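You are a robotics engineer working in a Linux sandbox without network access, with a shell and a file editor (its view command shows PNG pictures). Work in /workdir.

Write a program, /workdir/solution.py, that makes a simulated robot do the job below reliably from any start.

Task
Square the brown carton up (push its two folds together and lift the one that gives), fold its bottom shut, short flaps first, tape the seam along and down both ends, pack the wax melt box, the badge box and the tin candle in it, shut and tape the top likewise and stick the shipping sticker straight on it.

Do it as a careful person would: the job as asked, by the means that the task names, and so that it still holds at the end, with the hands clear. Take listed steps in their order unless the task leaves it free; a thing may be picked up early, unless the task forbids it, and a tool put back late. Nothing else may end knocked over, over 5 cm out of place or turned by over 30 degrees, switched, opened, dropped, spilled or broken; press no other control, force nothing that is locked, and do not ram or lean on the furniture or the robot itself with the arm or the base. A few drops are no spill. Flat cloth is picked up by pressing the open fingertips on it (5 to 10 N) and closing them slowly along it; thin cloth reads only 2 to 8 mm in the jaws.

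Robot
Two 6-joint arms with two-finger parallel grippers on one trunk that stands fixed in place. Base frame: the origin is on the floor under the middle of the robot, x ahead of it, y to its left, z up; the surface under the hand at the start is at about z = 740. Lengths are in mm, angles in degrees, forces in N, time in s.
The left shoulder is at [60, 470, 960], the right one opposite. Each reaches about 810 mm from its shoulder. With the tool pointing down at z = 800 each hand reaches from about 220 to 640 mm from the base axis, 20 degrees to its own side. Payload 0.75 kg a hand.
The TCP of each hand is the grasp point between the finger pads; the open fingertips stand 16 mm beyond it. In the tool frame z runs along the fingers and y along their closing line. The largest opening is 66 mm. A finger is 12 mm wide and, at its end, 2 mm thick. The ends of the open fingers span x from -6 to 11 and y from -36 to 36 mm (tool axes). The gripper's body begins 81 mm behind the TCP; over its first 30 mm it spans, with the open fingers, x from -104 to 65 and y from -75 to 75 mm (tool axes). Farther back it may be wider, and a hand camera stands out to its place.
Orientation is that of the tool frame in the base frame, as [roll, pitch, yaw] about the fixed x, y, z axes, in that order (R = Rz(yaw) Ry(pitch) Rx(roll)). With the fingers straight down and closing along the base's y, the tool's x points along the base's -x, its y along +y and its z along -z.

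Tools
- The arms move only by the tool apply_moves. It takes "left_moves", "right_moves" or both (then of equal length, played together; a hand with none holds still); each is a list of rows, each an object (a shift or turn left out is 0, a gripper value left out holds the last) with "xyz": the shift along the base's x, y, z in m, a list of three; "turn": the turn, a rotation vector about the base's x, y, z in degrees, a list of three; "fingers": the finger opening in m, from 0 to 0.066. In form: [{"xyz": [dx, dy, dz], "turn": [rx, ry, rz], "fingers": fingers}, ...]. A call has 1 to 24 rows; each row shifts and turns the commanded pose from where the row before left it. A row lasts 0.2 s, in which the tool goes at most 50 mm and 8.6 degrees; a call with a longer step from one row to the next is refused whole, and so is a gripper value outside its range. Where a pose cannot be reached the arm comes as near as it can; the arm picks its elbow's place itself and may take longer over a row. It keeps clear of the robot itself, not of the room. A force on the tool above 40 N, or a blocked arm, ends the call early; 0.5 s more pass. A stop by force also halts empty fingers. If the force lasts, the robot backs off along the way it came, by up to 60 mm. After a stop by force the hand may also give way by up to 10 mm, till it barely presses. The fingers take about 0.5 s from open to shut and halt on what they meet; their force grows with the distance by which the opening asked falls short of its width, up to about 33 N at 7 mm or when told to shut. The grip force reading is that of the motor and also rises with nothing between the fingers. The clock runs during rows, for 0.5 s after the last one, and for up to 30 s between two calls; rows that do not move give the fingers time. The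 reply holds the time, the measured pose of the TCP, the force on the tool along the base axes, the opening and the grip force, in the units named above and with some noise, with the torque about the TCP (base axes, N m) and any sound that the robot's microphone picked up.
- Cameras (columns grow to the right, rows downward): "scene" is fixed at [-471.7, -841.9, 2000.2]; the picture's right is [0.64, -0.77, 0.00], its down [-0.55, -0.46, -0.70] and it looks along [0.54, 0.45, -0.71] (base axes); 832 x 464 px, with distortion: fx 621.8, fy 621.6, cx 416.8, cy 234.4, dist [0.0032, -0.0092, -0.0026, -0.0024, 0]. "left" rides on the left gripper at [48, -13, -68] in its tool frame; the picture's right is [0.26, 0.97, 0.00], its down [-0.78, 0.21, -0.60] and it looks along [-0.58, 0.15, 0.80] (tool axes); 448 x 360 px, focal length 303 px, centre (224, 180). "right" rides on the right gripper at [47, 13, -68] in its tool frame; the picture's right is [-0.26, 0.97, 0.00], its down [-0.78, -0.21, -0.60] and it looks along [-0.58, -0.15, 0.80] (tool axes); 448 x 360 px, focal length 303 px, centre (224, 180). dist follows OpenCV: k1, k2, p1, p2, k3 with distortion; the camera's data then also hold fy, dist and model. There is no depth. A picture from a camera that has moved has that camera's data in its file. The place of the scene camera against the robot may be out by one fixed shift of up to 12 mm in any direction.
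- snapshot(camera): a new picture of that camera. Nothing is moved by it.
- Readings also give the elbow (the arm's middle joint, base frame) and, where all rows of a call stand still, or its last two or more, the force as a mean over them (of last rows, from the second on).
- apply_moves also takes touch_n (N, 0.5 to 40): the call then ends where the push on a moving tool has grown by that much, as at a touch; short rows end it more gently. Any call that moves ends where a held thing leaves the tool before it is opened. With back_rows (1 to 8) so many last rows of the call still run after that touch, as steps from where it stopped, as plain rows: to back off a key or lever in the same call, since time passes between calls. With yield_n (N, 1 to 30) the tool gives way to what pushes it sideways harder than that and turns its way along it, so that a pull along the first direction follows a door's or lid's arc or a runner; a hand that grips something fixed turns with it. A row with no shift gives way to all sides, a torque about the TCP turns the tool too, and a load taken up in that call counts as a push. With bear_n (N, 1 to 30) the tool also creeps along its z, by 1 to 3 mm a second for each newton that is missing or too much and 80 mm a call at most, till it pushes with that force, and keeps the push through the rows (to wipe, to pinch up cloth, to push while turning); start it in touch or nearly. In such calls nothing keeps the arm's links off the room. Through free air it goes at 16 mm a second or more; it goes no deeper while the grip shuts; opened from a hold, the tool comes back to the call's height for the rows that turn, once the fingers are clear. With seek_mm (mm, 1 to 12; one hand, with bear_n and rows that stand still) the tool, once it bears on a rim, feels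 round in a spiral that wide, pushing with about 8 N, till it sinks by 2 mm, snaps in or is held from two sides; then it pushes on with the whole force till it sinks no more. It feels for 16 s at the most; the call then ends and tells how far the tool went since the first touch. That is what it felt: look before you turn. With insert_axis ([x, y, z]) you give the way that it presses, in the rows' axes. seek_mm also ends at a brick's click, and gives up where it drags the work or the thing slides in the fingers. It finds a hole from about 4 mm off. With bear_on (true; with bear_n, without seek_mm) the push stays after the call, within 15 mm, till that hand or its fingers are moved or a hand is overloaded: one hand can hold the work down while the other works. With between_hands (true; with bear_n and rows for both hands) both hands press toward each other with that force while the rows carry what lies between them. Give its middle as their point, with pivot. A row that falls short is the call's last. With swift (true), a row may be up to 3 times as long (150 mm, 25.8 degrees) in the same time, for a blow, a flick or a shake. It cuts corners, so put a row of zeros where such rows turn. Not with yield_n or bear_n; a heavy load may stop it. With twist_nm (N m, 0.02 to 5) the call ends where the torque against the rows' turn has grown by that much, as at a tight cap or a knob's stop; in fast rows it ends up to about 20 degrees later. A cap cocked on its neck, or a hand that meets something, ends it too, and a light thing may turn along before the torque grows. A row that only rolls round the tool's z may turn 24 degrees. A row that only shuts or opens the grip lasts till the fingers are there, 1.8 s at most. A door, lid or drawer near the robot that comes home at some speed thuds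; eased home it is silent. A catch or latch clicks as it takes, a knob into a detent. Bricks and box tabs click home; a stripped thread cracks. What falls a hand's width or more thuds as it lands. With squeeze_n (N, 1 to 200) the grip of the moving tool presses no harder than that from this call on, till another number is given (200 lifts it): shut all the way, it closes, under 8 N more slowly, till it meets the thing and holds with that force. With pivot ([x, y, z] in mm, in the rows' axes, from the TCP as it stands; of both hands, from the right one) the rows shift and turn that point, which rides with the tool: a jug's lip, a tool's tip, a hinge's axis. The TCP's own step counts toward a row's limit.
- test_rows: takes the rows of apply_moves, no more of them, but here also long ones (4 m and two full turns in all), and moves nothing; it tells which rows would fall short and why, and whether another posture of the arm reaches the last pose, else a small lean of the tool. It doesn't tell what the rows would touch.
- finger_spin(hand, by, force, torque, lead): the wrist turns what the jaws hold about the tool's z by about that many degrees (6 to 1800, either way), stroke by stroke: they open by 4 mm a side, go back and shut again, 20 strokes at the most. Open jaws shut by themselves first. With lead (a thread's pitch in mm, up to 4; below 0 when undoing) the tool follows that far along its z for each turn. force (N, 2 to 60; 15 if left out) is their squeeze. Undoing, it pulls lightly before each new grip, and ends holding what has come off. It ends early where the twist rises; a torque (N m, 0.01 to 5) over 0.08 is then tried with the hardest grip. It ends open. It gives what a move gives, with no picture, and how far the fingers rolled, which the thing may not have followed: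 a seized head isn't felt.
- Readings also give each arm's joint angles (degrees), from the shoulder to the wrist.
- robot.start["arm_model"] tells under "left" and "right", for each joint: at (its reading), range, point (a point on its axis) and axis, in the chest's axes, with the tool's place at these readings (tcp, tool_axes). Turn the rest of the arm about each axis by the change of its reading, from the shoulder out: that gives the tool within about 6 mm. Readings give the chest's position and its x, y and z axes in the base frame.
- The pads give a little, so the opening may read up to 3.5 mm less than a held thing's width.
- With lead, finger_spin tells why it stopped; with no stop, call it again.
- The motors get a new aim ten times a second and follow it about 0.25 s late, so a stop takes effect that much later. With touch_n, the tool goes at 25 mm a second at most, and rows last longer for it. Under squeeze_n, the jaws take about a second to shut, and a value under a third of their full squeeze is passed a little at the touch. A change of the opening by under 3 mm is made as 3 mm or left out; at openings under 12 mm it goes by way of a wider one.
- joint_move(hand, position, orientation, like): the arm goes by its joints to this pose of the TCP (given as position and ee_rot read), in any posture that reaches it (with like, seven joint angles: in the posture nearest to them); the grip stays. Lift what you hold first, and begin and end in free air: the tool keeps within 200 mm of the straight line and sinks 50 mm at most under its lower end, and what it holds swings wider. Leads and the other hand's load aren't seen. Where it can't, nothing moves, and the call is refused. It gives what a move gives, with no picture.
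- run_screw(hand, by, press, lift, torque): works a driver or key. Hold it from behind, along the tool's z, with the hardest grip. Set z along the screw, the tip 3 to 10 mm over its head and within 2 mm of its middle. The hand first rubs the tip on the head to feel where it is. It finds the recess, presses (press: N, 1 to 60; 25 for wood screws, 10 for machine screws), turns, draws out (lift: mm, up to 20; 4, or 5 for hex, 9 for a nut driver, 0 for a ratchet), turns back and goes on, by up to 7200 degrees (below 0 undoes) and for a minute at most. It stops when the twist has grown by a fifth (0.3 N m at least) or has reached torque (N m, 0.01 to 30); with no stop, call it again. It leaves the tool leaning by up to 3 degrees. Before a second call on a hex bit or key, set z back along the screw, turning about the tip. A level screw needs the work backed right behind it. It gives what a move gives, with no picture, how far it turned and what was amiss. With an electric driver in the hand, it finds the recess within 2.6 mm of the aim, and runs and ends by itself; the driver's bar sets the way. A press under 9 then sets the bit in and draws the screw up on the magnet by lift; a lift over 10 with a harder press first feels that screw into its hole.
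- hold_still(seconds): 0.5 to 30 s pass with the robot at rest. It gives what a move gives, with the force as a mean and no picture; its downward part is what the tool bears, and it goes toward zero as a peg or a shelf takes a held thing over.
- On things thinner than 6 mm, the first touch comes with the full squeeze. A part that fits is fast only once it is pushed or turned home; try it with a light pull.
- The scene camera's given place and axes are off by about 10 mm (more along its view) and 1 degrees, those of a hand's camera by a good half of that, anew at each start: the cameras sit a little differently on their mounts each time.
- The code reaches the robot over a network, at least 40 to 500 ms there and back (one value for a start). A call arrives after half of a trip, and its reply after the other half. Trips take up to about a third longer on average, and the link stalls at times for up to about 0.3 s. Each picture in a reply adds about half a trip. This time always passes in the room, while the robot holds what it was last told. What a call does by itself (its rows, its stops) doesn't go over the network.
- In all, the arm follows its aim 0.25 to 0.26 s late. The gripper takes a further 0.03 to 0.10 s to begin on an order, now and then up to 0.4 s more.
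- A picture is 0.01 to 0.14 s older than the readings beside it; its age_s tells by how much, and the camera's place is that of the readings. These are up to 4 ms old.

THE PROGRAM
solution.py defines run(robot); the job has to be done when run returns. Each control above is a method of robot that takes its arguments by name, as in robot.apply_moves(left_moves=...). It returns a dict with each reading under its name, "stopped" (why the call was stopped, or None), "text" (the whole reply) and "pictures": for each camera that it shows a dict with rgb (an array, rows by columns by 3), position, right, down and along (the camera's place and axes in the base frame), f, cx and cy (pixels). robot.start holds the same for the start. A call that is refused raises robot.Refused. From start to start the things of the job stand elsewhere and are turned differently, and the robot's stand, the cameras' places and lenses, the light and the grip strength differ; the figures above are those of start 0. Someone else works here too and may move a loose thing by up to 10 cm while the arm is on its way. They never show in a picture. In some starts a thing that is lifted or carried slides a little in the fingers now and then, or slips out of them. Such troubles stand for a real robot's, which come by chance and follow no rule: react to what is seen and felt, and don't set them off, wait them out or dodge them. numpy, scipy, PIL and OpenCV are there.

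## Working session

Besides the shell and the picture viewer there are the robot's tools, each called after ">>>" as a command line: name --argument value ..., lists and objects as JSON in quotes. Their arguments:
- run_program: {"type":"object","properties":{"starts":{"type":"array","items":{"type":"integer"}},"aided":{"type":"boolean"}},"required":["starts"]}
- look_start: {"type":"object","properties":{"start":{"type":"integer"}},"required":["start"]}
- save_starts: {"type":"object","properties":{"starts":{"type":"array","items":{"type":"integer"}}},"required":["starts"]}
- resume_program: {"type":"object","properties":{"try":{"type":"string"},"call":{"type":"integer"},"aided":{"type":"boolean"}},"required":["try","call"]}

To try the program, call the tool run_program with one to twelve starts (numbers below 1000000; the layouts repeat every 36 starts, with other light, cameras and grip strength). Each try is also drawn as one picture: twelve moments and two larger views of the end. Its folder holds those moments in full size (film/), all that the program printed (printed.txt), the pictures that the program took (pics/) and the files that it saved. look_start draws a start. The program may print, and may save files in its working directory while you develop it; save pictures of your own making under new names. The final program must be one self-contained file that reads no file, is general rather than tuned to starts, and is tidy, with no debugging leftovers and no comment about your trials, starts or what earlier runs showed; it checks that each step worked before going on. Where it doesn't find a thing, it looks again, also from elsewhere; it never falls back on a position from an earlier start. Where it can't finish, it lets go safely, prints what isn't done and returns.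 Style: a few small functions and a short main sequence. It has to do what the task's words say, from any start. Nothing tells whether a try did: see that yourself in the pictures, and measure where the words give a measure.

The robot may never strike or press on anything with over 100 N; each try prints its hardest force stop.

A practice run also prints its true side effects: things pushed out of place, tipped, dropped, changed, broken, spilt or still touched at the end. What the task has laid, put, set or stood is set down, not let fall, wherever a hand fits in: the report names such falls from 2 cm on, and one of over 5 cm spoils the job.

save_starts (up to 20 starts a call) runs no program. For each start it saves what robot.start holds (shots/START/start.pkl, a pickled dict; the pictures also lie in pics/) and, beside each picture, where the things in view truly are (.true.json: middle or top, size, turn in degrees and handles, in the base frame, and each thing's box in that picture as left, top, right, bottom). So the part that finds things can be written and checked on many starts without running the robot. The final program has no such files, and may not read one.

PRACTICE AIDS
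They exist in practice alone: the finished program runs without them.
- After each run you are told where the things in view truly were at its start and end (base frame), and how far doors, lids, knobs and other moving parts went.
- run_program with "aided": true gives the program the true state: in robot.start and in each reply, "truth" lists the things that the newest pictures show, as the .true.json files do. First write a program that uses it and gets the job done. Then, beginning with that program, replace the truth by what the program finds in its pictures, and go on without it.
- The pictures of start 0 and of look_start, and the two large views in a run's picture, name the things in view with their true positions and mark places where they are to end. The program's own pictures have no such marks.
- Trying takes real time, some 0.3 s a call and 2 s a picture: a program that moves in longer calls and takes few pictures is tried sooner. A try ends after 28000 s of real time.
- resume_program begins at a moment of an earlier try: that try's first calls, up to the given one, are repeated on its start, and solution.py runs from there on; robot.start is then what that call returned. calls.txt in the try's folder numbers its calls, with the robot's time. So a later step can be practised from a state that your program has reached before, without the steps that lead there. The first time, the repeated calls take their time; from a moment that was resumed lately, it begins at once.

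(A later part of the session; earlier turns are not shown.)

```bash
cd /workdir; cat src/p7_carton.py
```

```text
# ---------------------------------------------------------------- erecting the carton

SETTING_TIME = 15
DEEPEST = 150
SQUARING_PLACES = [(375 - 5 * k, -280 - 11 * k, -90) for k in range(8)]
STANDING_PLACES = [(345 - 10 * k, -120 - 5 * k, -62) for k in range(4)]
PACKING_PLACES = [(315 - x, -60 - y, -62) for y in (0, 10, 20, 30) for x in (0, 12)]
SEALING_PLACES = [(372 - k, -110 - 12 * k, -3) for k in range(6)]


def slide_flat(job):
    """Draws the flat carton, under two pressing fingertips, to where both hands reach its folds."""
    rig, arm, carton = job.rig, job.rig.right, job.see_carton()

    def sheared(place):
        return Carton(place[0], place[1] + 128, place[2], 135).parts()

    place = job.clear_place(SQUARING_PLACES, sheared)
    if carton.skew > 45 or carton.is_at(place, 14, 5):
        return True
    aside = [carton.put((max(carton.x, 410), place[1], carton.angle))] if abs(wrap(carton.angle - place[2])) > 40 else []

    def path_at(along, across):
        way = [Pose(c.at(along, across, 6), frame(-UP, -c.w), OPEN) for c in [carton, *aside, carton.put(place)]]
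        return [way[0].moved(above), *way, way[-1].moved(above)]

    above = (80 + 150 * sind(carton.skew)) * UP
    path = arm.easiest([path_at(30, -20), path_at(80, -40), path_at(125, -40)])
    job.approach({arm: path}, carton.put(place))
    rig.go(arm, path[1].moved(10 * UP), step=20, free=carton.skew < 8)
    rig.touch_table([arm])
    level = (arm.pose.p[2] - path[1].p[2]) * UP
    rig.go(arm, *[pose.moved(level).pushing(-9 * UP) for pose in path[1:-1]], step=20, turn=5)
    rig.go(arm, path[-2].moved(level), path[-1])
    rig.leave(arm)


def seat_on_folds(job, carton):
    """Sets the shut fingertips against both folds, each at the height of its crease, and pushes them together."""
    rig, (left, right), u = job.rig, job.rig.arms, carton.u
    corner = carton.at(-105 - 75 * cosd(carton.skew), 0, 0)
    folds = {left: corner - u, right: corner + 361 * u}
    rise = {left: 1.9 * UP, right: 6.5 * UP + 150 * (slope(u, carton.skew) - slope(u, 2)) * (carton.skew > 8)}

    def path_at(arm, lean):
        beside = Pose(folds[arm] - 13 * arm.side * u, frame(leaning(-arm.side * u, lean), arm.side * carton.w), 0)
        return [beside.moved(80 * UP).opened(OPEN), beside.moved(10 * UP)]

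    paths = {arm: arm.easiest([path_at(arm, lean) for lean in (28, 32, 36)]) for arm in rig.arms}
    job.approach(paths, carton.squared())
    job.guesses += [carton.squared(60), carton.squared(25)]
    rig.move({arm: [path[0].opened(0)] * 2 + path[1:] for arm, path in paths.items()}, free=True)
    heights = rig.touch_table(rig.arms)
    seats = {arm: Pose(folds[arm] + (heights[arm] - TABLE) * UP + rise[arm], arm.goal.R) for arm in rig.arms}
    trim = {arm: ZERO for arm in rig.arms}
    for _ in range(4):
        rig.move({arm: [seat.moved(-16 * arm.side * u + 8 * UP), seat.moved(-8 * arm.side * u + trim[arm]),
                        seat.moved(trim[arm]).pushing(3 * arm.side * u)] for arm, seat in seats.items()}, step=5)
        errors = {arm: seat.p[2] - arm.pose.p[2] for arm, seat in seats.items()}
        if max(map(abs, errors.values())) < .8:
            break
        trim = {arm: trim[arm] + .7 * errors[arm] * UP for arm in rig.arms}
    seats = {arm: seat._replace(p=arm.pose.p) for arm, seat in seats.items()}
    rig.move({arm: [seat.pushing(np.interp(carton.skew, (8, 35), (19, 8)) * arm.side * u)] for arm, seat in seats.items()})
    return seats[left], seats[right]


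def seat_on_roof(job, carton):
    """For a carton that is nearly square: the left fingertips back its lower fold, the right ones press on its roof."""
    rig, (left, right), u, shear = job.rig, job.rig.arms, carton.u, 75 * cosd(carton.skew)
    stop = Pose(carton.at(-109 - shear, 0, 7), frame(leaning(-u, 41), carton.w), 0)
    seat = Pose(carton.at(70 + shear, 0, 150 * sind(carton.skew) + 2 * BOARD), frame(-UP, -carton.w), 0)
    paths = {left: [stop.moved(-40 * u + 90 * UP).opened(OPEN), stop.moved(-15 * u)],
             right: [seat.moved(80 * UP).opened(OPEN), seat.moved(15 * UP)]}
    job.approach(paths, carton.squared())
    rig.move({arm: [path[0].opened(0)] * 4 + path[1:] for arm, path in paths.items()}, free=True)
    rig.move({left: [stop], right: [seat.pushing(-5 * UP)]}, step=5)
    return stop._replace(p=left.pose.p), seat._replace(p=right.pose.p)


def square_up(job):
    """Lifts the fold that gives while pushing both together, and on past square, since the creases spring back.

    The left hand backs the carton as long as there is room for it; then the right one presses it to the table.
    """
    if job.see_carton().skew > 82:
        return True
    job.repeat(slide_flat)
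    rig, (left, right), carton = job.rig, job.rig.arms, job.carton
    stop, seat = (seat_on_folds if carton.skew < 60 else seat_on_roof)(job, carton)
    u, first = carton.u, carton.skew if carton.skew > 8 else 2
    pivot, length = seat.moved(-150 * slope(u, first)), 150
    ducked = stop._replace(R=frame(leaning(-u, 41), carton.w))
    for angle in [a for a in (6, 10, 16, *range(24, 113, 8), 122, 132) if a > first]:
        push = (np.interp(angle, (2, 35, 95, 130), (0, 2.5, 2.5, 5)) * slope(u, angle + 90)
                - np.interp(angle, (8, 35, 65, 85, 96, 104, 112, 130), (20, 12, 10, 16, 13, 8, 6, 4)) * slope(u, angle))
        paths = {right: [pivot.moved(length * slope(u, angle)).pushing(push)]}
        if angle < 90:
            paths[left] = [stop.towards(ducked, np.interp(angle, (30, 70), (0, 1))).pushing(-(push @ u) * u)]
        elif left.goal.p[2] < TABLE + 50:
            rig.go(left, ducked, ducked.moved(-8 * u + 10 * UP), ducked.moved(-20 * u + 60 * UP), ducked.moved(-90 * u + 180 * UP))
        rig.move(paths, step=6)
        length -= .6 * right.lag @ slope(u, angle)
        if abs(length - 150) > 12:
            raise Trouble("the fold did not give")
    rig.wait(SETTING_TIME)
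    rig.go(right, *[pivot.moved((length + 3) * slope(u, angle)) for angle in (125, 112, 100, 88, 76)], step=8)
    rig.go(right, right.goal.moved(40 * u + 40 * UP))
    rig.leave(left, right)


def stand_on_end(job):
    """Pinches the bottom flap of the lying carton's roof and swings the carton up, to stand on its top flaps."""
    rig, arm, carton = job.rig, job.rig.left, job.see_carton()
    if carton.stance == "inverted":
        return True
    place = job.clear_place(STANDING_PLACES, lambda place: Carton(*place, stance="inverted").parts())
    depth = 75 * sind(carton.skew) + BOARD / 2
    fingers = frame(vec(sind(50), 0, -cosd(50)), -X)

    def swing(part, lift):
        x, y, angle = carton[:3] + part * (vec(*place) - carton[:3])
        tilt = 90 * part
        body = on_table(x, y, angle, 126 * sind(tilt) + (depth + BOARD / 2) * cosd(tilt) + lift)
        pinch = vec(75 * cosd(carton.skew) - 28, depth + 6 * min(1, 5 * part), 102)
        return body.carry(Pose(ZERO, rotation((90 - tilt) * X))).carry(Pose(pinch, rotation(-max(7, 25 - tilt) * X) @ fingers))

    way = [swing(part, 20 * min(1, 3 * part)) for part in np.linspace(0, 1, 10)] + [swing(1, -1)]
    before = way[0].moved(-55 * way[0].R[:, 2]).opened(60)
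    job.approach({arm: [before.moved(70 * UP), before, *way]}, Carton(*place, stance="inverted"))
    rig.go(arm, before, free=True)
    rig.go(arm, way[0].opened(40), step=15)
    rig.take_hold(arm, BOARD)
    rig.go(arm, *way[1:-1], step=20, turn=6)
    rig.go(arm, way[-1], step=5)
    rig.grip(arm, 28)
    rig.go(arm, way[-1].moved(60 * UP), step=20)
    rig.leave(arm)


# ---------------------------------------------------------------- the flaps

def on_flap(carton, out, angle, radius, distance):
    """A point that far from the hinge and off the outer face of the upper flap on one side, bent in by the angle."""
    long = abs(out @ carton.w) > .5
    hinge = carton.pose.p + (HALF_WIDTH * out + LONG_HINGE * UP if long else HALF_LENGTH * out + SHORT_HINGE * UP)
    return hinge + radius * slope(out, angle + 90) + distance * slope(out, angle)


def drag(job, places):
    """Takes the carton by its right long flap and draws it to the first of the places that is clear."""
    rig, arm, carton = job.rig, job.rig.right, job.see_carton()
    place = job.clear_place(places, lambda place: carton.put(place).parts())
    if carton.is_at(place, 12, 4):
        return True
    stops = [carton.put(carton[:3] + part * (vec(*place) - carton[:3])) for part in np.linspace(0, 1, 5)]
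    for k in (1, 2, 3):
        shifts = [(*stops[k].at(0, -aside, 0)[:2], stops[k].angle) for aside in (0, 10, 20, 30)]
        stops[k] = carton.put(job.clear_place(shifts, lambda place: carton.put(place).parts()))

    def path_with(tilt, side):
        way = [Pose(on_flap(c, -c.w, c.right, 52, 0) + 1.5 * tilt * c.u,
                    frame(-slope(-c.w, c.right + 90) * cosd(tilt) - c.u * sind(tilt), side * c.u)) for c in stops]
        return [way[0].moved(-60 * way[0].R[:, 2]).opened(50), *way, way[-1].moved(-50 * way[-1].R[:, 2])]

    path = arm.easiest(path_with(tilt, side) for tilt in (0, 20, 35) for side in (-1, 1))
    job.approach({arm: path}, carton.put(place))
    rig.go(arm, path[1], step=20, free=True)
    rig.take_hold(arm, BOARD)
    rig.go(arm, *[pose.moved(3 * UP) for pose in path[1:-1]], path[-2], step=15, turn=5)
    rig.grip(arm, 40)
    rig.go(arm, path[-1], step=20)
    rig.leave(arm)


def bend(job, sides, first, last, stance, rolls, outcome):
    """Bends two opposite flaps at once, each with shut fingertips, and holds them till the creases have set.

    stance(angle) gives the fingertips' distance from the hinge and the hand's lean.
    """
    rig, carton, way = job.rig, job.carton, np.sign(last - first)
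    angles = np.linspace(first, last, int(abs(last - first) / 11) + 2)
    back = np.linspace(last, first + .3 * (last - first), 6)

    def path_with(out, roll, lower):
        def tip(angle, distance):
            radius, lean = stance(angle)
            axes = frame(leaning(out, lean + lower), -out) @ rotation(roll * UP)
            return Pose(on_flap(carton, out, angle, radius, way * distance), axes, 0)

        return [tip(first, 26).moved(70 * UP).opened(OPEN), tip(first, 26), *[tip(angle, 5) for angle in angles],
                *[tip(angle, 8) for angle in back], tip(back[-1], 8).moved(80 * UP)]

    paths = {arm: arm.easiest(path_with(out, roll, lower) for lower in (0, 5, 10) for roll in rolls)
             for arm, out in sides.items()}
    job.approach(paths, outcome)
    rig.move({arm: [path[0].opened(0)] * 3 + path[1:2] for arm, path in paths.items()}, step=25, free=True)
    if max(norm(arm.lag) for arm in sides) > 9:
        raise Trouble("a hand has landed on the carton")
    extra = {arm: 0 for arm in sides}
    for k in [*range(len(angles)), len(angles) - 1]:
        inward = {arm: -way * slope(out, angles[k]) for arm, out in sides.items()}
        push = min(7, abs(angles[k] - first) / 2)
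        rig.move({arm: [paths[arm][2 + k].pushing((push + extra[arm]) * inward[arm])] for arm in sides}, step=8)
        lags = {arm: arm.lag @ inward[arm] for arm in sides}
        extra = {arm: np.clip(extra[arm] + .3 * lags[arm], -4, 7) for arm in sides}
        if max(lags.values()) > 14:
            raise Trouble("a flap is jammed")
    rig.wait(SETTING_TIME)
    rig.move({arm: path[2 + len(angles):] for arm, path in paths.items()}, step=10)
    rig.leave(*sides)


def fold_short_flaps(job):
    """They go well past level, to spring back to about level; the hands are rolled to fit between the long flaps."""
    carton = job.see_carton()
    bend(job, {job.rig.left: -carton.u, job.rig.right: carton.u}, 0, DEEPEST,
         lambda angle: (np.interp(angle, (40, 80), (55, 42)), np.interp(angle, (70, 140), (35, 6))), (50, -50),
         carton._replace(near=88, far=88))
    return True


def fold_long_flaps(job):
    carton = job.see_carton()
    bend(job, {arm: arm.side * carton.w for arm in job.rig.arms}, min(carton.left, carton.right), 88,
         lambda angle: (58, max(35, 14 - angle)), (0, 25, -25), carton._replace(left=52, right=52))


def shut_flaps(job, places):
    """Folds the short flaps at one of the places, then the long ones where they can be taped."""
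    carton = job.see_carton()
    if min(carton.left, carton.right) > 44:
        return True
    if max(carton.left, carton.right) < 30:
        job.repeat(drag, places)
        job.repeat(fold_short_flaps)
    job.repeat(drag, SEALING_PLACES)
    fold_long_flaps(job)
```

```bash
cd /workdir; cat src/p8_tape.py src/p8b_label.py; cat tools/dev.py; cat tools/bd
```

```text
# ---------------------------------------------------------------- the tape gun

GUN_PARKING = on_table(420, -650, 5, 29)
GUN_GRASP = Pose(vec(-43.5, -17, -19), frame(-UP, -X))
GUN_HANDLE = block(vec(-91, -17, 2), (128, 19, 27))
ROLLER = vec(141.5, -50.5, 0)
GUN_OUTLINE = np.vstack([drum(ROLLER - UP, 12.5, 56), drum(vec(33, 9, -1), 53.5, 56),
                         [(-45, -32, -29), (-45, 22, -29), (-152, -17, -15)]])
ON_THE_END, END_PRESSURE = 120.5, 5
# The roller's height over the top, and the gun's pitch.
UP_THE_FAR_END = [(-50, 83), (-36, 81), (-22, 79), (-10, 77), (-1, 75)]
DOWN_THE_NEAR_END = [(-11, 35), (-22, 35), (-33, 35), (-44, 35), (-53, 35)]
# The roller's place along the seam and over the top, the gun's pitch, and the push along the seam and upwards.
ONTO_THE_TOP = [(120.5, 7, 72, -5, -1), (114, 15, 68, -1.5, -.5), (102, 15, 66, 0, 0), (98, 13, 66, 0, -7),
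                (90, 13, 66, 0, -11), (76, 13, 66, 0, -11), (62, 13, 66, 0, -11)]
ALONG_THE_SEAM = [(40, 13, 60, 0, -11), (10, 13, 54, 0, -11), (-20, 13, 48, 0, -11), (-50, 13, 42, 0, -11),
                  (-80, 13, 38, 0, -11), (-95, 13, 37, 0, -11), (-106, 13, 36, 0, -11), (-117, 12, 35, 0, -6),
                  (-127, 6, 35, 0, -1), (-127, -6, 35, 1, 0)]


def grasp_gun(job, way):
    """Takes the lying gun by its handle, in a posture that can follow the way."""
    rig, arm, gun, before = job.rig, job.rig.right, job.gun, job.gun.pose
    rig.enter({arm: [before.carry(GUN_GRASP).moved(130 * UP).opened(OPEN), *way]})
    if not gun.locate([rig.view(arm), rig.view()]) or before.steps_to(gun.pose, 12, 6) > 1:
        raise Trouble("the tape gun has been moved")
    grasp = gun.pose.carry(GUN_GRASP).opened(50)
    rig.go(arm, grasp.moved(50 * UP), free=True)
    rig.go(arm, grasp, step=15)
    rig.take_hold(arm, 20)


def release_gun(job, place):
    rig, arm = job.rig, job.rig.right
    rig.grip(arm, 50)
    rig.go(arm, arm.goal.moved(110 * UP))
    rig.leave(arm)
    job.gun.pose = place


def slide_gun(job, place):
    job.find(job.gun)
    if job.gun.pose.steps_to(place, 25, 12) == 1:
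        return True
    way = [job.gun.pose.carry(GUN_GRASP).moved(3 * UP), place.carry(GUN_GRASP).moved(3 * UP), place.carry(GUN_GRASP)]
    grasp_gun(job, way)
    job.rig.go(job.rig.right, *way, step=15, turn=4)
    release_gun(job, place)


def upright_gun(roller, u, pitch):
    axes = frame(np.cross(u, UP), slope(u, -pitch))
    return Pose(roller - axes @ ROLLER, axes)


def raising(lying):
    """The gun's way to upright. Its nose stays on the table, since carried level it would swivel in the fingers."""
    hand, way = lying.carry(GUN_GRASP).p, []
    for part in np.linspace(0, 1, 11):
        axes = lying.towards(upright_gun(ZERO, heading(-55), 80), part).R
        x, y, _ = hand + part * vec(76, 124, 0) - axes @ GUN_GRASP.p
        lift = np.interp(part, (0, .25, .6, 1), (0, 2, 2, 32))
        way.append(Pose(vec(x, y, TABLE + lift - (GUN_OUTLINE @ axes[2]).min()), axes))
    return way


def rolling(carton, hold, along, height, pitch, forward=0, upward=0):
    """The hand's pose for the roller to press on the carton there."""
    gun = upright_gun(carton.at(along, 0, height), carton.u, pitch)
    return gun.carry(hold).pushing(forward * carton.u + upward * UP)


def bear_gun(arm, hold):
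    arm.tool, arm.centre, arm.weight = *placed(hold.inverse(), [ROLLER, vec(26, 0, 0)]), 4


def end_pressure(arm, direction):
    """How hard the roller presses that way, by the torque about the fingers' axis."""
    R = arm.pose.R
    own = np.cross(R @ arm.centre, -arm.weight * UP)
    return (1000 * arm.torque - own) @ R[:, 2] / (np.cross(R @ arm.tool, -direction) @ R[:, 2])


def see_hold(job, hold):
    """Measures how the gun has swivelled in the fingers, and makes sure that the carton has stayed."""
    rig, gun = job.rig, job.rig.right.pose.carry(hold.inverse())
    views = look(rig, rig.left, job.carton.at(-70, 110, 240), gun.p) + [rig.view()]
    errors, quality = fit(lambda n: placed(nudge(gun, n), [GUN_HANDLE]), np.zeros(6), (2, 1, 3, 2, 5, 1), views,
                          job.gun.colours)
    job.check_carton(views[-1:])
    return nudge(gun, errors).inverse().carry(rig.right.pose) if quality > .4 else hold


def holding_paths(carton, lean):
    """The left hand first holds both long flaps down, then, out of the gun's way, only the carton."""
    back = heading(carton.angle + 150)
    across = Pose(carton.at(-40, 0, 4), frame(leaning(back, lean), back))
    aside = Pose(carton.at(-10, 58, 4), frame(leaning(carton.w, 50), -carton.w))
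    return [across.moved(110 * UP + 70 * carton.w).opened(OPEN), across.moved(62 * UP),
            across.pushing(-8 * UP), across.pushing(-16 * UP),
            across, across.moved(30 * UP + 10 * carton.w), across.moved(40 * UP + 130 * carton.w), aside.moved(40 * UP),
            aside.pushing(-8 * UP), aside.pushing(-15 * UP)]


def run_gun(job, hold):
    """Rolls the tape up the far end, along the seam and down the near end, and tilts the gun there till it cuts."""
    rig, (left, right), carton = job.rig, job.rig.arms, job.carton
    holding = left.easiest(holding_paths(carton, lean) for lean in (40, 45, 50))
    aside = 0

    def roll(*step):
        nonlocal aside
        rig.go(right, rolling(carton, hold, *step).moved(aside * carton.w), step=5, turn=3)
        aside -= .6 * (right.pose.p + right.pose.R @ right.tool - carton.pose.p) @ carton.w

    def roll_on_end(steps, inward):
        push = 4
        for height, pitch in steps:
            for _ in range(5):
                roll(-inward * ON_THE_END, height, pitch, inward * push)
                missing = END_PRESSURE - end_pressure(right, inward * carton.u)
                push = np.clip(push + min(missing, 3), 2, 18)
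                if missing < .8:
                    break
        return push

    rig.enter({left: holding})
    rig.go(left, holding[1], free=True)
    rig.go(left, *holding[2:4], step=8)
    rig.go(right, rolling(carton, hold, 140, -50, 83), rolling(carton, hold, 130, -50, 83), step=15, free=True)
    rig.heard = ""
    roll_on_end(UP_THE_FAR_END, -1)
    for step in ONTO_THE_TOP:
        roll(*step)
    rig.go(left, *holding[4:8], step=25)
    rig.go(left, *holding[8:], step=8)
    for step in ALONG_THE_SEAM:
        roll(*step)
    push = roll_on_end(DOWN_THE_NEAR_END, 1)
    rig.heard = ""
    for pitch in range(39, 68, 4):
        if "snap" not in rig.heard:
            roll(-ON_THE_END, -51, pitch, .5 * push)


def lay_gun_down(job, way, hold):
    """From anywhere on the carton, back along the way that it was raised."""
    rig, (left, right), carton = job.rig, job.rig.arms, job.carton
    if right.opening < 12:
        return
    roller = right.pose.p + right.pose.R @ right.tool
    if abs((roller - carton.pose.p) @ carton.w) < 60:
        off = right.pose.moved(20 * unit(roller - carton.pose.p))
        rig.strive(right, off, off.moved(max(0, carton.at(0, 0, 60)[2] - roller[2]) * UP), step=15)
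        rig.back_off(left)
        rig.strive(right, way[-1].carry(hold).moved(80 * UP), step=25)
    rig.retrace(right, [pose.carry(hold) for pose in way])
    right.drop_load()
    release_gun(job, way[0])


def is_taped(job):
    """Whether the pictures show tape all along the seam and down the near end."""
    carton = job.carton
    seam = np.array([carton.at(along, 0, 0) for along in range(-98, 99, 14)]
                    + [carton.at(-HALF_LENGTH - 2, 0, -down) for down in (16, 30, 44)])
    shown = np.array([sample(paint(view)["tape"], view.project(seam)) for view in job.views])
    return min(carton.left, carton.right) > 80 and shown.max(0).min() > .5 and shown[-1, -3:].min() > .5


def tape(job):
    rig, arm, carton = job.rig, job.rig.right, job.see_carton()
    if is_taped(job):
        return True
    job.repeat(slide_gun, GUN_PARKING)
    grasp_gun(job, [pose.carry(GUN_GRASP) for pose in raising(job.gun.pose)[:2]])
    way, hold = raising(job.gun.pose) + [upright_gun(carton.at(150, -170, -20), heading(carton.angle - 25), 83)], GUN_GRASP
    bear_gun(arm, hold)
    try:
        rig.go(arm, *[pose.carry(hold) for pose in way[1:]], rolling(carton, hold, 140, -20, 83), step=20, turn=5, free=True)
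        hold = see_hold(job, hold)
        bear_gun(arm, hold)
        job.expect(carton._replace(left=90, right=90, near=90, far=90))
        run_gun(job, hold)
    finally:
        lay_gun_down(job, way, hold)


# ---------------------------------------------------------------- the shut carton

TURNING_PLACES = [(x, -110 - 20 * k, angle) for x, angle in ((330, 2), (315, 8)) for k in range(5)]


def clasping_paths(job, carton, place, turning):
    """Both hands' paths to hold the carton by its long sides and take it to the place, turned over or not."""
    def tips(arm, part, lift, off=0, push=9):
        x, y, angle = carton[:3] + part * (vec(*place) - carton[:3])
        turn, inward = 180 * part * turning, -arm.side * Y
        lean = 12 - turn / 7.5
        height = 108 * sind(turn) + max(126 * cosd(turn), -54 * cosd(turn)) if turning else carton.pose.p[2] - TABLE
        body = on_table(x, y, angle, height + lift).carry(Pose(ZERO, rotation(turn * Y)))
        hand = Pose(-(80 + off) * inward + (0 if turning else 32) * UP, frame(slope(inward, -lean), UP if turning else -UP))
        return body.carry(hand).opened(OPEN).pushing(push * body.R @ inward)

    lift = 20 if turning else 5
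    return {arm: [tips(arm, 0, 150, 50, 0), tips(arm, 0, 0, 20, 0), tips(arm, 0, 0, 0, 0), tips(arm, 0, 0),
                  *[tips(arm, part, lift) for part in np.linspace(0, 1, 13)],
                  tips(arm, 1, -3), tips(arm, 1, 0, 0, 0), tips(arm, 1, 0, 20, 0), tips(arm, 1, 170, 40, 0)]
            for arm in job.rig.arms}


def clasp(job, place, turning=False):
    rig, carton = job.rig, job.carton
    paths = clasping_paths(job, carton, place, turning)
    job.approach(paths, Carton(*place, stance="upright") if turning else carton.put(place))
    for first, last, step in ((1, 2, 30), (2, 4, 8), (4, -4, 20), (-4, -2, 8), (-2, None, 25)):
        rig.move({arm: path[first:last] for arm, path in paths.items()}, step=step, turn=6, free=first == 1)
    rig.leave(*rig.arms)


def turn_over(job):
    """Turns the carton end over end onto its taped bottom; first it is moved, if there is no room for that."""
    carton = job.see_carton()
    if carton.stance == "upright":
        return True

    def sweep(start, place):
        path = clasping_paths(job, start, place, True)[job.rig.left]
        flared = Carton(*place, left=-70, right=-70, stance="upright")
        return [part for pose in path[1:-1] for part in placed(pose, HAND_PARTS)] + flared.parts()

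    place = job.clear_place(TURNING_PLACES, lambda place: sweep(carton.put(place), place))
    clasp(job, place, turning=carton.is_at(place) or job.room(sweep(carton, place)) > 12)


def open_out(job):
    """Bends the long top flaps outwards, to make room for the hand."""
    carton = job.see_carton()
    if max(carton.left, carton.right) < -30:
        return True
    bend(job, {arm: arm.side * carton.w for arm in job.rig.arms}, max(carton.left, carton.right), -70,
         lambda angle: (58, 20), (0, 25, -25), carton._replace(left=-42, right=-42))


# ---------------------------------------------------------------- the sticker

STICKER_ACROSS = 30
PEELING = [(0, 0), (-10, 3), (-30, 10), (-55, 30), (-80, 70), (-90, 130)]  # along the sticker, and up
LAYING = [(-25, 130), (-25, 85), (-25, 55), (-28, 45), (-34, 35), (-39, 25), (-42, 16), (-44, 9), (-45, 4)]
LETTING_GO = [(-49, 4), (-54, 5), (-60, 7), (-75, 13), (-100, 40), (-110, 120)]


def sticking_path(job, side, twist):
    """From the feeder to the carton; the fingers take the sticker's free end, straight on or over a corner."""
    carton, axes = job.carton, frame(slope(X, -25), side * Y)
    grasp = Pose(-np.clip(twist, -26, 26) * Y, rotation(twist * slope(X, 65)) @ axes)
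    peel = [job.feeder.pose.carry(Pose(vec(along * cosd(twist) ** 1.5 - 71, 0, 37.5 + up), np.eye(3))).carry(grasp)
            for along, up in PEELING]
    lay = [Pose(carton.at(along, STICKER_ACROSS, up), carton.pose.R @ rotation(5 * Y)).carry(grasp)
           for along, up in LAYING + LETTING_GO]
    before = peel[0].moved(-45 * peel[0].R[:, 2])
    return [before.moved(110 * UP).opened(OPEN), before.opened(30), *peel, *lay]


def sticker_on(job):
    """The sticker's place along and across the carton's top and its turn there, if it is seen."""
    carton = job.carton

    def shape(numbers):
        pose = Pose(carton.at(*numbers[:2], .5), rotation((carton.angle + numbers[2]) * UP))
        return placed(pose, [block(ZERO, (114, 76, .2))])

    numbers, quality = best_fit(shape, [(0, STICKER_ACROSS, 0)], (20, 20, 15), job.views, ("white",))
    return numbers if quality > .5 else None


def label(job):
    rig, (left, right), carton = job.rig, job.rig.arms, job.see_carton()
    if sticker_on(job) is not None:
        return True
    job.find(job.feeder)

    obstacles = cKDTree(cloud(carton.parts() + [ROBOT_FRONT]))
    path = choose((sticking_path(job, side, twist) for twist in (0, -20, 20, -35, 35, -50, 50, -65, 65) for side in (1, -1)),
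                  lambda path: leeway(left, path, obstacles, path[1:7]), 12)
    rig.enter({left: path})
    rig.go(left, path[1], free=True)
    rig.go(left, path[2], step=10, free=True)
    rig.grip(left, 0)
    rig.go(left, *path[3:9], step=12, free=True)
    lay, let_go = path[9:8 + len(LAYING)], path[8 + len(LAYING):]
    presses = [Pose(carton.at(along, STICKER_ACROSS, 1), frame(leaning(-carton.w, 25), carton.w)) for along in (26, 0, -22, -42, 40)]
    job.approach({right: [presses[0].moved(100 * UP - 110 * carton.w).opened(OPEN), *presses]}, carton)
    rig.go(left, lay[0], free=True)
    rig.go(left, *lay[1:], step=6)
    rig.go(right, presses[0].moved(40 * UP).opened(20), free=True)
    for k, press in enumerate(presses):
        rig.go(right, press.moved(12 * UP), press.pushing(-10 * UP), step=6)
        if k == 1:
            rig.grip(left, 10)
            rig.go(left, *let_go[:-1], step=6)
            rig.go(left, let_go[-1])
        rig.go(right, press.moved(12 * UP), step=6)
    rig.go(right, presses[-1].moved(100 * UP))
    rig.leave(left, right)

# ================================================================ DEV
import pickle, base64, time, traceback, sys
np.set_printoptions(precision=1, suppress=True, linewidth=220)
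_LOG=None; SHOTS=[]; TRUTH={}; CALLS=[0]; STATES={}
def log(*a):
    global _LOG
    if _LOG is None: _LOG=open('log.txt','w')
    print(*a,file=_LOG,flush=True)
class Spy:
    def __init__(s,r): s.r=r; s.start=r.start; s.Refused=r.Refused; s.last=r.start; s.note(r.start)
    def note(s,r):
        s.truth={t['name'].replace('brown carton ',''):t for t in r.get('truth') or []}; TRUTH.update(s.truth)
    def __getattr__(s,n):
        if n.startswith('__'): raise AttributeError(n)
        def f(**k):
            try: r=getattr(s.r,n)(**k)
            except s.Refused as e: log('      ! REFUSED',n,str(e)[:120]); raise
            CALLS[0]+=1; s.note(r)
            if n!='snapshot': s.last=r
            s.extra=[l for l in r['text'].split('\n') if not l.startswith(('left_','right_','chest','time','stops so')) and 'joints allow' not in l]
            if n!='snapshot' and s.extra: log('      !',' | '.join(s.extra)[:200])
            return r
        return f
def _caller(n=1):
    f=sys._getframe(2); names=[]
    while f and len(names)<n:
        if f.f_code.co_name not in('go','grip','move','_move','<lambda>','<listcomp>','<genexpr>','run','look','_view'): names.append(f.f_code.co_name)
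        f=f.f_back
    return '<'.join(names)
I=lambda v:' '.join(str(int(round(x))) for x in v)
F1=lambda v:' '.join('%.1f'%x for x in v)
_m=Rig.move
def _move(s,paths,*a,**k):
    try: _m(s,paths,*a,**k)
    finally:
        for arm in paths: log(f'[{CALLS[0]}]',_caller(),arm.name[0],F1(arm.pose.p),'e',F1(-arm.lag),'F',I(arm.force),'P',I(arm.goal.push),('Mz %.2f roller '%(arm.pose.R[:,2]@arm.torque)+I(on_carton(arm.pose.p+arm.pose.R@arm.tool)) if arm.weight else ''),'op',arm.opening,'q',I(arm.q))
Rig.move=_move
_j=Rig.jump
def _jump(s,arm,q,*a,**k):
    _j(s,arm,q,*a,**k); log(f'[{CALLS[0]}] jump',arm.name[0],I(arm.pose.p),'q',I(arm.q))
Rig.jump=_jump
def _view(s,arm=None):
    name=arm.name if arm else 'scene'; pic=s.robot.snapshot(camera=name)['pictures'][name]; v=View(s,arm,pic); v.truth=dict(s.robot.truth); v.n=CALLS[0]
    cv2.imwrite(f'v{v.n:03d}_{name}.png',pic['rgb'][...,::-1])
    SHOTS.append(dict(n=v.n,cam=name,pic={k:x for k,x in pic.items() if k!='rgb'},q=v.q,truth=v.truth,by=_caller(2),opening=arm.opening if arm else None,poses=[(a.pose.p,a.pose.R) for a in s.arms]))
    pickle.dump(dict(shots=SHOTS,cal=[(a.offsets,a.shift,tuple(a.mount[:2]),tuple(a.given_mount[:2])) for a in s.arms],scene=s.scene_error,
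        tones={(a.name if a else 'scene'):t for a,t in s.table_tones.items()},fingers=[None if a.finger_mask is None else np.packbits(a.finger_mask>0) for a in s.arms]),open('shots.pkl','wb'))
    return v
Rig.view=_view
def true_carton(T):
    ths=[T[n]['now'] if n!='back wall' else 180-T[n]['now'] for n in ('left wall','right wall','back wall') if n in T]
    if not ths: return None
    th=ths[0]; e=vec(cosd(th),0,sind(th)); H=[vec(-105,0,0),vec(105,0,0),vec(105,0,0)+150*e,vec(-105,0,0)+150*e]; M=[];W=[]; fl={}
    for k,n in enumerate(['front','right','back','left']):
        d=unit(H[(k+1)%4]-H[k]); c=(H[k]+H[(k+1)%4])/2+1.75*np.cross([0,1,0],d); key='brown carton' if k==0 else n+' wall'
        if key in T: M.append(c); W.append(T[key]['centre'])
        for end,sg in (('top',1),('bottom',-1)):
            t=T.get(f'{n} {end} flap')
            if t: M.append(c+sg*vec(0,(51,47)[k%2],0)); W.append(t['pivot']); fl[n[0]+end[0]]=round(t['now'])
    if len(M)<3: return None
    M=np.array(M);W=np.array(W); R=Rotation.align_vectors(W-W.mean(0),M-M.mean(0))[0].as_matrix(); c=W.mean(0)-R@M.mean(0)+R@(75*e)
    return f"{F1(c)} az {bearing(R[:,0]):.1f} uz {R[2,0]:.2f} vz {R[2,1]:.2f} th {th:.0f} "+' '.join(f'{k}={v}' for k,v in fl.items())
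def union(views):
    T={}
    for v in views: T.update(v.truth)
    return T
_fc=fit_carton
def fit_carton(views,guesses,*a,**k):
    t=time.time(); c,q=_fc(views,guesses,*a,**k)
    log(f'  ## [{CALLS[0]}] {_caller()} {c.stance} {F1(c[:4])} flaps {I(c[4:8])} q {q:.2f} ({time.time()-t:.0f}s) | true',true_carton(union(views))); return c,q
QS=[]; _bf=best_fit
def best_fit(*a,**k):
    r=_bf(*a,**k); QS.append(r[1]); return r
_loc=Thing.locate
def _locate(s,views,*a,**k):
    QS.clear()
    ok=_loc(s,views,*a,**k); t=union(views).get({'tape gun':'red tape gun','sticker':'label feeder'}.get(s.name,s.name))
    log(f'  ## [{CALLS[0]}] {_caller()} {s.name}',F1([*s.pose.p[:2],bearing(s.pose.R[:,0])]) if ok else 'NOT FOUND',F1(10*np.array(QS[-2:])),'| true',t and (t['centre'],t['yaw'],t['tilt'])); return ok
Thing.locate=_locate
_ti=Trouble.__init__
def _tinit(s,*a): _ti(s,*a); log('  ## TROUBLE',*a)
Trouble.__init__=_tinit
JOB=None
def on_carton(p): c=JOB.carton; d=p-c.at(0,0,0); return vec(d@c.u,d@c.w,d[2])
def true_gun(t,Rg):
    hv=np.array(t['handles'][0])-t['centre']
    def f(x):
        R=rotation(x)@Rg
        return np.r_[R@vec(-89,-17,0)-hv,np.degrees(np.arccos(R[2,2]))-t['tilt'],x*.1]
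    R=rotation(least_squares(f,np.zeros(3)).x)@Rg
    return t['centre']+R@ROLLER,R
_sh=see_hold
def see_hold(job,hold):
    n=len(SHOTS); h=_sh(job,hold); P=job.rig.right.pose; T={}
    for s in SHOTS[n:]: T.update(s['truth'])
    g0,g1=P.carry(hold.inverse()),P.carry(h.inverse()); t=T.get('red tape gun')
    log('  ## hold: roller nominal',F1(on_carton(g0.p+g0.R@ROLLER)),'fit',F1(on_carton(g1.p+g1.R@ROLLER)),'turn',F1(rotvec(g0.R.T@g1.R)),'true',t and (F1(on_carton(true_gun(t,g0.R)[0])),F1(rotvec(g0.R.T@true_gun(t,g0.R)[1]))))
    return h
_it=is_taped
def is_taped(job):
    r=_it(job); seam=np.array([job.carton.at(a,0,0) for a in range(-100,101,8)])
    log('  ## taped',r,I(9*np.max([sample(paint(v)['tape'],v.project(seam)) for v in job.views],axis=0)),'heard',job.rig.heard.count('rip'),job.rig.heard.count('snap'),[(n,t['centre'],t['size']) for n,t in union(job.views).items() if 'tape' in n and 'gun' not in n]); return r
_ip=is_packed
def is_packed(job,good):
    r=_ip(job,good); t=SHOTS[-1]['truth'].get(good.name); log('  ## packed',good.name,r,'q %.2f'%QS[-1],'true',t and (I(on_carton(vec(*t['centre']))),round(t['yaw']-job.carton.angle),t['tilt'])); return r
_so=sticker_on
def sticker_on(job):
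    r=_so(job); t=union(job.views).get('shipping sticker'); log('  ## sticker',r,'q %.2f'%QS[-1],'true',t and (I(on_carton(vec(*t['centre']))),round(t['yaw']-job.carton.angle),t['tilt'])); return r
def enc(o,job):
    if isinstance(o,(Pose,Carton)): return ('@',type(o).__name__,[enc(x,job) for x in o])
    if isinstance(o,Thing): return ('@','thing',o.name)
    if isinstance(o,Arm): return ('@','arm',o.name)
    if isinstance(o,View): return None
    if isinstance(o,list): return [enc(x,job) for x in o]
    if isinstance(o,dict): return ('@','dict',[(enc(k,job),enc(v,job)) for k,v in o.items()])
    if isinstance(o,np.ndarray) and o.size>10000: return ('@','mask',np.packbits(o>0))
    return o
def dec(o,job):
    if isinstance(o,list): return [dec(x,job) for x in o]
    if isinstance(o,tuple) and o and isinstance(o[0],str) and o[0]=='@':
        k,v=o[1:]
        if k=='thing': return [t for t in things(job) if t.name==v][0]
        if k=='arm': return getattr(job.rig,v)
        if k=='dict': return {dec(a,job):dec(b,job) for a,b in v}
        if k=='mask': return np.float32(np.unpackbits(v).reshape(360,448))
        return globals()[k](*[dec(x,job) for x in v])
    return o
things=lambda job:(*job.goods,job.gun,job.feeder)
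def objs(job): return [job,job.rig,*job.rig.arms,*things(job)]
SKIP={'rig','robot','goods','gun','feeder','left','right','arms','views','home','parts','solids','colours','size','period'}
def save(job,name):
    import zlib
    STATES[name]=(CALLS[0],base64.b64encode(zlib.compress(pickle.dumps([{k:enc(v,job) for k,v in o.__dict__.items() if k not in SKIP} for o in objs(job)]))).decode())
    pickle.dump(STATES,open('states.pkl','wb'))
def restore(job):
    import zlib
    CALLS[0]=STATE[0]
    for o,d in zip(objs(job),pickle.loads(zlib.decompress(base64.b64decode(STATE[1])))): o.__dict__.update({k:dec(v,job) for k,v in d.items()})
def begin(robot):
    spy=Spy(robot)
    if STATE: spy.start=dict(spy.start,pictures={h:dict(position=[0,0,0],along=[0,0,1],right=[1,0,0]) for h in('left','right')})
    global JOB
    job=JOB=Job(spy)
    if STATE: restore(job)
    return job
def run(robot):
    job=begin(robot); names=[f.__name__ for f in STEPS]; t0=time.time()
    for step in STEPS[names.index(FIRST) if FIRST else 0:names.index(LAST)+1 if LAST else None]:
        save(job,step.__name__); log(f'==== {step.__name__} call {CALLS[0]} real {time.time()-t0:.0f} sim {job.rig.robot.last["time"]}')
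        try: step(job)
        except Exception: log('==== FAILED',traceback.format_exc()[-700:]); print('FAILED',step.__name__); return
    save(job,'end'); log(f'==== end call {CALLS[0]} real {time.time()-t0:.0f} sim {job.rig.robot.last["time"]}')
#!/usr/bin/env python3
# bd [last=STEP] [from=RUN:STEP[:ASSTEP]] [x=file]
import sys,glob,pickle
o=dict(a.split('=') for a in sys.argv[1:]); st=first=None
if 'from' in o:
    r,first,*as_=o['from'].split(':'); d=sorted(glob.glob(f'/workdir/runs/{r}*'))[0]; st=pickle.load(open(d+'/states.pkl','rb'))[first]; first=(as_ or [first])[0]; print('resume',d.split('/')[-1],'call',st[0])
s=''.join(open(f).read() for f in sorted(glob.glob('/workdir/src/p*.py')))
s+=f"\nSTATE={st!r}\nFIRST={first!r}\nLAST={o.get('last')!r}\n"+open('/workdir/tools/dev.py').read()
if 'x' in o: s+=open(f"/workdir/tools/{o['x']}.py").read()
compile(s,'solution.py','exec'); open('/workdir/solution.py','w').write(s)
```

```bash
cd /workdir; ls runs | tail -12; grep -n "====\|##\|!" runs/082_start33/log.txt | sed -n '/tape_bottom/,$p' | cut -c1-220 | head -70
```

```text
081_start16
081_start24
081_start3
081_start33
081_start8
082_start0
082_start13
082_start16
082_start24
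082_start3
082_start33
082_start8
271:==== tape_bottom call 248 real 1087 sim 381.9
272:  ## taped False 0 0 0 0 0 0 0 0 0 0 0 0 0 0 0 0 0 0 0 0 0 0 0 0 0 0 heard 0 0 []
274:  ## [251] find tape gun 420.7 -647.5 6.9 8.7 | true ([417.0, -648.0, 769.0], 6.0, 0)
277:  ## [255] grasp_gun tape gun 421.7 -646.4 7.6 9.1 | true ([417.0, -648.0, 769.0], 6.0, 0)
283:  ## [264] check_carton inverted 373.9 -113.7 -3.9 88.0 flaps 49 88 48 88 q 0.87 (0s) | true 375.5 -111.9 866.1 az -4.1 uz 0.00 vz -1.00 th 87 ft=0 fb=53 rb=89 bb=52 lb=89
284:  ## hold: roller nominal 134.5 1.5 -21.2 fit 135.6 12.4 -22.2 turn 10.6 1.5 -0.2 true ('134.2 4.9 -18.8', '0.8 1.9 0.2')
292:      ! heard: rip
313:      ! heard: snap
366:      ! heard: thud | stopped in row 10 (right hand): the held thing left the tool; the commanded pose is now the measured one
367:  ## TROUBLE a move was stopped: stopped in row 10 (right hand): the held thing left the tool; the commanded pose is now the measured one
384:  ## [363] see_carton inverted 366.6 -60.7 -25.7 90.6 flaps 39 88 55 88 q 0.68 (1s) | true 367.5 -59.4 866.3 az -26.7 uz -0.00 vz -1.00 th 91 ft=1 fb=53 rb=89 bt=1 bb=53 lt=0 lb=88
385:  ## taped False 0 0 0 0 0 0 0 0 0 0 0 0 0 0 0 0 0 0 0 0 0 0 0 0 0 0 heard 0 0 []
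387:  ## [366] find tape gun NOT FOUND 0.0 1.0 | true ([492.0, -575.0, 767.0], 140.0, 176)
392:  ## [375] find tape gun NOT FOUND 0.0 0.9 | true ([489.0, -580.0, 768.0], 140.0, 174)
397:  ## [384] find tape gun NOT FOUND 0.0 0.7 | true ([489.0, -582.0, 767.0], 139.0, 176)
402:  ## [393] find tape gun NOT FOUND 0.0 1.3 | true ([489.0, -585.0, 767.0], 139.0, 176)
403:  ## TROUBLE the tape gun is nowhere to be seen
409:  ## [400] find tape gun NOT FOUND 0.0 0.9 | true ([486.0, -589.0, 767.0], 139.0, 175)
414:  ## [409] find tape gun NOT FOUND 0.6 0.9 | true ([486.0, -591.0, 767.0], 138.0, 176)
419:  ## [418] find tape gun NOT FOUND 0.4 1.1 | true ([483.0, -595.0, 767.0], 138.0, 175)
424:  ## [427] find tape gun NOT FOUND 0.0 2.3 | true ([483.0, -597.0, 767.0], 137.0, 176)
425:  ## TROUBLE the tape gun is nowhere to be seen
431:  ## [434] find tape gun NOT FOUND 0.0 1.1 | true ([480.0, -601.0, 768.0], 137.0, 174)
436:  ## [443] find tape gun NOT FOUND 0.0 0.9 | true ([479.0, -604.0, 767.0], 137.0, 174)
441:  ## [452] find tape gun NOT FOUND 0.0 0.8 | true ([479.0, -607.0, 767.0], 136.0, 176)
446:  ## [461] find tape gun NOT FOUND 0.0 1.7 | true ([476.0, -610.0, 768.0], 136.0, 174)
447:  ## TROUBLE the tape gun is nowhere to be seen
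453:  ## [468] find tape gun NOT FOUND 0.0 1.0 | true ([477.0, -612.0, 767.0], 135.0, 176)
458:  ## [477] find tape gun NOT FOUND 0.0 1.5 | true ([475.0, -615.0, 767.0], 135.0, 176)
463:  ## [486] find tape gun NOT FOUND 0.0 0.8 | true ([472.0, -619.0, 767.0], 134.0, 174)
468:  ## [495] find tape gun NOT FOUND 0.5 1.4 | true ([472.0, -621.0, 767.0], 134.0, 176)
469:  ## TROUBLE the tape gun is nowhere to be seen
475:  ## [502] find tape gun NOT FOUND 0.5 0.9 | true ([470.0, -624.0, 767.0], 133.0, 175)
480:  ## [511] find tape gun NOT FOUND 0.4 1.7 | true ([470.0, -626.0, 767.0], 133.0, 176)
485:  ## [520] find tape gun NOT FOUND 0.4 1.4 | true ([466.0, -630.0, 768.0], 133.0, 174)
490:  ## [529] find tape gun NOT FOUND 0.5 1.5 | true ([466.0, -632.0, 767.0], 132.0, 176)
491:  ## TROUBLE the tape gun is nowhere to be seen
496:  ## TROUBLE the tape gun is nowhere to be seen
501:  ## taped False 0 0 0 0 0 0 0 0 0 0 0 0 0 0 0 0 0 0 0 0 0 0 0 0 0 0 heard 0 0 []
503:  ## [540] find tape gun NOT FOUND 0.5 0.9 | true ([465.0, -636.0, 767.0], 132.0, 176)
508:  ## [549] find tape gun NOT FOUND 0.6 2.4 | true ([462.0, -639.0, 767.0], 131.0, 176)
513:  ## [558] find tape gun NOT FOUND 0.5 1.0 | true ([461.0, -641.0, 767.0], 131.0, 176)
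518:  ## [567] find tape gun NOT FOUND 0.6 1.8 | true ([459.0, -645.0, 767.0], 130.0, 175)
519:  ## TROUBLE the tape gun is nowhere to be seen
525:  ## [574] find tape gun NOT FOUND 0.5 1.1 | true ([457.0, -648.0, 767.0], 130.0, 175)
530:  ## [583] find tape gun NOT FOUND 0.5 2.8 | true ([455.0, -650.0, 767.0], 129.0, 174)
535:  ## [592] find tape gun NOT FOUND 0.5 1.2 | true ([456.0, -651.0, 767.0], 128.0, 176)
540:  ## [601] find tape gun NOT FOUND 0.6 0.8 | true ([455.0, -651.0, 767.0], 128.0, 176)
541:  ## TROUBLE the tape gun is nowhere to be seen
547:  ## [608] find tape gun NOT FOUND 0.4 1.1 | true ([455.0, -651.0, 767.0], 128.0, 176)
552:  ## [617] find tape gun NOT FOUND 0.6 2.9 | true ([455.0, -651.0, 767.0], 128.0, 176)
557:  ## [626] find tape gun NOT FOUND 0.5 1.9 | true ([455.0, -651.0, 767.0], 128.0, 176)
562:  ## [635] find tape gun NOT FOUND 0.6 0.6 | true ([455.0, -651.0, 767.0], 128.0, 176)
563:  ## TROUBLE the tape gun is nowhere to be seen
569:  ## [642] find tape gun NOT FOUND 0.4 1.0 | true ([455.0, -651.0, 767.0], 128.0, 176)
574:  ## [651] find tape gun NOT FOUND 0.6 2.8 | true ([455.0, -651.0, 767.0], 128.0, 176)
579:  ## [660] find tape gun NOT FOUND 0.5 1.3 | true ([455.0, -651.0, 767.0], 128.0, 176)
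584:  ## [669] find tape gun NOT FOUND 0.6 0.6 | true ([455.0, -651.0, 767.0], 128.0, 176)
585:  ## TROUBLE the tape gun is nowhere to be seen
591:  ## [676] find tape gun NOT FOUND 0.4 1.0 | true ([455.0, -651.0, 767.0], 128.0, 176)
596:  ## [685] find tape gun NOT FOUND 0.5 2.7 | true ([455.0, -651.0, 767.0], 128.0, 176)
601:  ## [694] find tape gun NOT FOUND 0.5 1.9 | true ([455.0, -651.0, 767.0], 128.0, 176)
606:  ## [703] find tape gun NOT FOUND 0.6 0.6 | true ([455.0, -651.0, 767.0], 128.0, 176)
607:  ## TROUBLE the tape gun is nowhere to be seen
612:  ## TROUBLE the tape gun is nowhere to be seen
617:  ## TROUBLE the tape gun is nowhere to be seen
618:==== FAILED Traceback (most recent call last):
```

```bash
cd /workdir; cat tools/st; cat tools/rl; cat tools/off.py; cat tools/ed.py; ls tools
```

```text
#!/bin/bash
# st RUN STEP [pattern]: the log of one step
sed -n "/^==== $2/,/^==== [^F]/p" /workdir/runs/$1/log.txt | sed -n '1p;2,${/^==== [a-z]/q;p}' | grep -E "${3:-##|====|!}" | sed 's/ *(\([0-9]*\)s) / /; s/^ *//' | cut -c1-${W:-200}
#!/bin/bash
# rl RUN STEP [near]: compact roller log
W=300 /workdir/tools/st $1 $2 'roller -?[0-9]+ -?[0-9]+ -?[0-9]+ op|!|## hold|## taped' | python3 -c "
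import sys,re
near='$3'=='near'; on=not near
for l in sys.stdin:
    m=re.match(r'\[(\d+)\] (\S+).* P (\S+) \S+ (\S+) Mz (\S+) roller (\S+) (\S+) (\S+) op (\S+) q (.*)',l)
    if m:
        if m[2]!='roll': continue
        on=not near or int(m[6])<-95
        if on: print(' | %s,%s P%s M%s'%(m[6],m[8],m[3],m[5].replace('0.','.'))+(' op'+m[9] if abs(float(m[9])-22)>1 else ''),end='')
    elif 'heard:' in l and 'reach' not in l:
        if on: print(' <'+l.split('heard: ')[1].strip().replace('rip','R').replace(', ','')+'>',end='')
    elif 'taped' in l: print(' ==',l.split()[2])
    elif 'hold' not in l: print(' !'+l.strip()[-70:-40],end='')
"; echo
# offline: rebuild the views of a run
import sys,glob,pickle,time,os
exec(''.join(open(f).read() for f in sorted(glob.glob('/workdir/src/p*.py'))))
np.set_printoptions(precision=1,suppress=True,linewidth=200)
class FakeRig(Rig):
    def __init__(s): 
        s.left=Arm('left',1,ZERO); s.right=Arm('right',-1,ZERO); s.arms=(s.left,s.right)
def load(run):
    d=sorted(glob.glob(f'/workdir/runs/{run}*'))[0]; D=pickle.load(open(d+'/shots.pkl','rb')); rig=FakeRig(); rig.scene_error=D['scene']
    for a,(o,t,m,g) in zip(rig.arms,D['cal']): a.offsets,a.shift,a.mount,a.given_mount=o,t,Pose(*m),Pose(*g)
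    V=[]; T={}
    for s in D['shots']:
        arm={'left':rig.left,'right':rig.right}.get(s['cam'])
        if arm: arm.q=s['q']; arm.opening=s['opening']
        v=View(rig,arm,dict(s['pic'],rgb=cv2.imread(f"{d}/v{s['n']:03d}_{s['cam']}.png")[...,::-1].copy())); v.truth=s['truth']; v.n=s['n']; v.by=s['by']; v.poses=s['poses']; V.append(v)
        for k,t in v.truth.items(): T.setdefault(k,t)
    cams={None:'scene',rig.left:'left',rig.right:'right'}
    rig.table_tones={a:(D['tones'][n] if D.get('tones') else table_tone([v for v in V[:24] if v.arm is a])) for a,n in cams.items()}
    return rig,V,T
def draw(v,parts,col=(0,255,0),im=None):
    im=v.rgb[...,::-1].copy() if im is None else im
    m,_=outline(v,parts)
    for p in mark_pixels(v,parts,m): cv2.circle(im,tuple(np.int32(np.round(p))),0,col,-1)
    return im
def sheet(ims,cols,W=448,out='/workdir/view/a.png'):
    o=[]
    for i in ims:
        h=int(W*.8); k=min(W/i.shape[1],h/i.shape[0]); i=cv2.resize(i,None,fx=k,fy=k,interpolation=cv2.INTER_AREA if k<1 else cv2.INTER_CUBIC); c=np.zeros((h,W,3),np.uint8); c[:min(h,i.shape[0]),:min(W,i.shape[1])]=i[:h,:W]; o.append(c)
    while len(o)%cols: o.append(o[0]*0)
    cv2.imwrite(out,np.vstack([np.hstack(o[i:i+cols]) for i in range(0,len(o),cols)]))
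PAL=dict(table=(200,200,200),white=(255,255,255),wall=(120,160,120),card=(60,110,170),tape=(0,120,255),red=(0,0,220),yellow=(0,230,230),pink=(200,100,255),teal=(170,170,0),dark=(0,0,0))
def seg(v): L=paint(v); return np.uint8(sum(L[k][...,None]*np.array(c) for k,c in PAL.items()))
def sub(f,a,b):
    import glob
    f=glob.glob(f'/workdir/src/{f}_*.py')[0] if '/' not in f else f
    s=open(f).read(); assert s.count(a)==1,(f,a[:60],s.count(a)); open(f,'w').write(s.replace(a,b))
def redo(f,name,new):
    """replace a top-level def/class (or indented method if name starts with spaces)"""
    import glob,re
    f=glob.glob(f'/workdir/src/{f}_*.py')[0] if '/' not in f else f
    L=open(f).read().split('\n'); ind=len(name)-len(name.lstrip()); pre=' '*ind
    i=[k for k,l in enumerate(L) if l.startswith((pre+'def '+name.strip()+'(',pre+'class '+name.strip()))]; assert len(i)==1,(f,name,i); i=i[0]; j=i+1
    while j<len(L) and (not L[j].strip() or len(L[j])-len(L[j].lstrip())>ind): j+=1
    while not L[j-1].strip(): j-=1
    open(f,'w').write('\n'.join(L[:i]+(new.strip('\n').split('\n') if new else [])+L[j+(0 if new else 2-ind//4):]))
base.py
base_old.py
bd
cal1.py
cal2.py
colstat.py
crop.py
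dev.py
dry
e1.py
e10.py
e11.py
e12.py
e13.py
e14.py
e15.py
e16.py
e17.py
e18.py
e19.py
e2.py
e20.py
e21.py
e22.py
e23.py
e24.py
e25.py
e26.py
e27.py
e28.py
e29.py
e3.py
e30.py
e31.py
e32.py
e33.py
e34.py
e35.py
e36.py
e37.py
e38.py
e39.py
e4.py
e40.py
e41.py
e42.py
e43.py
e44.py
e45.py
e46.py
e47.py
e48.py
e49.py
e5.py
e50.py
e51.py
e52.py
e53.py
e54.py
e55.py
e6.py
e7.py
e8.py
e9.py
ed.py
fric.py
fric2.py
kfit.py
layouts.py
lg
mk
mk_h.py
mock.py
mock_extra.py
mock_far.py
mockall
o2.py
off.py
ortho.py
rl
sheet.py
show.py
st
tp.py
vis.py
why.py
x1.py
x2.py
```

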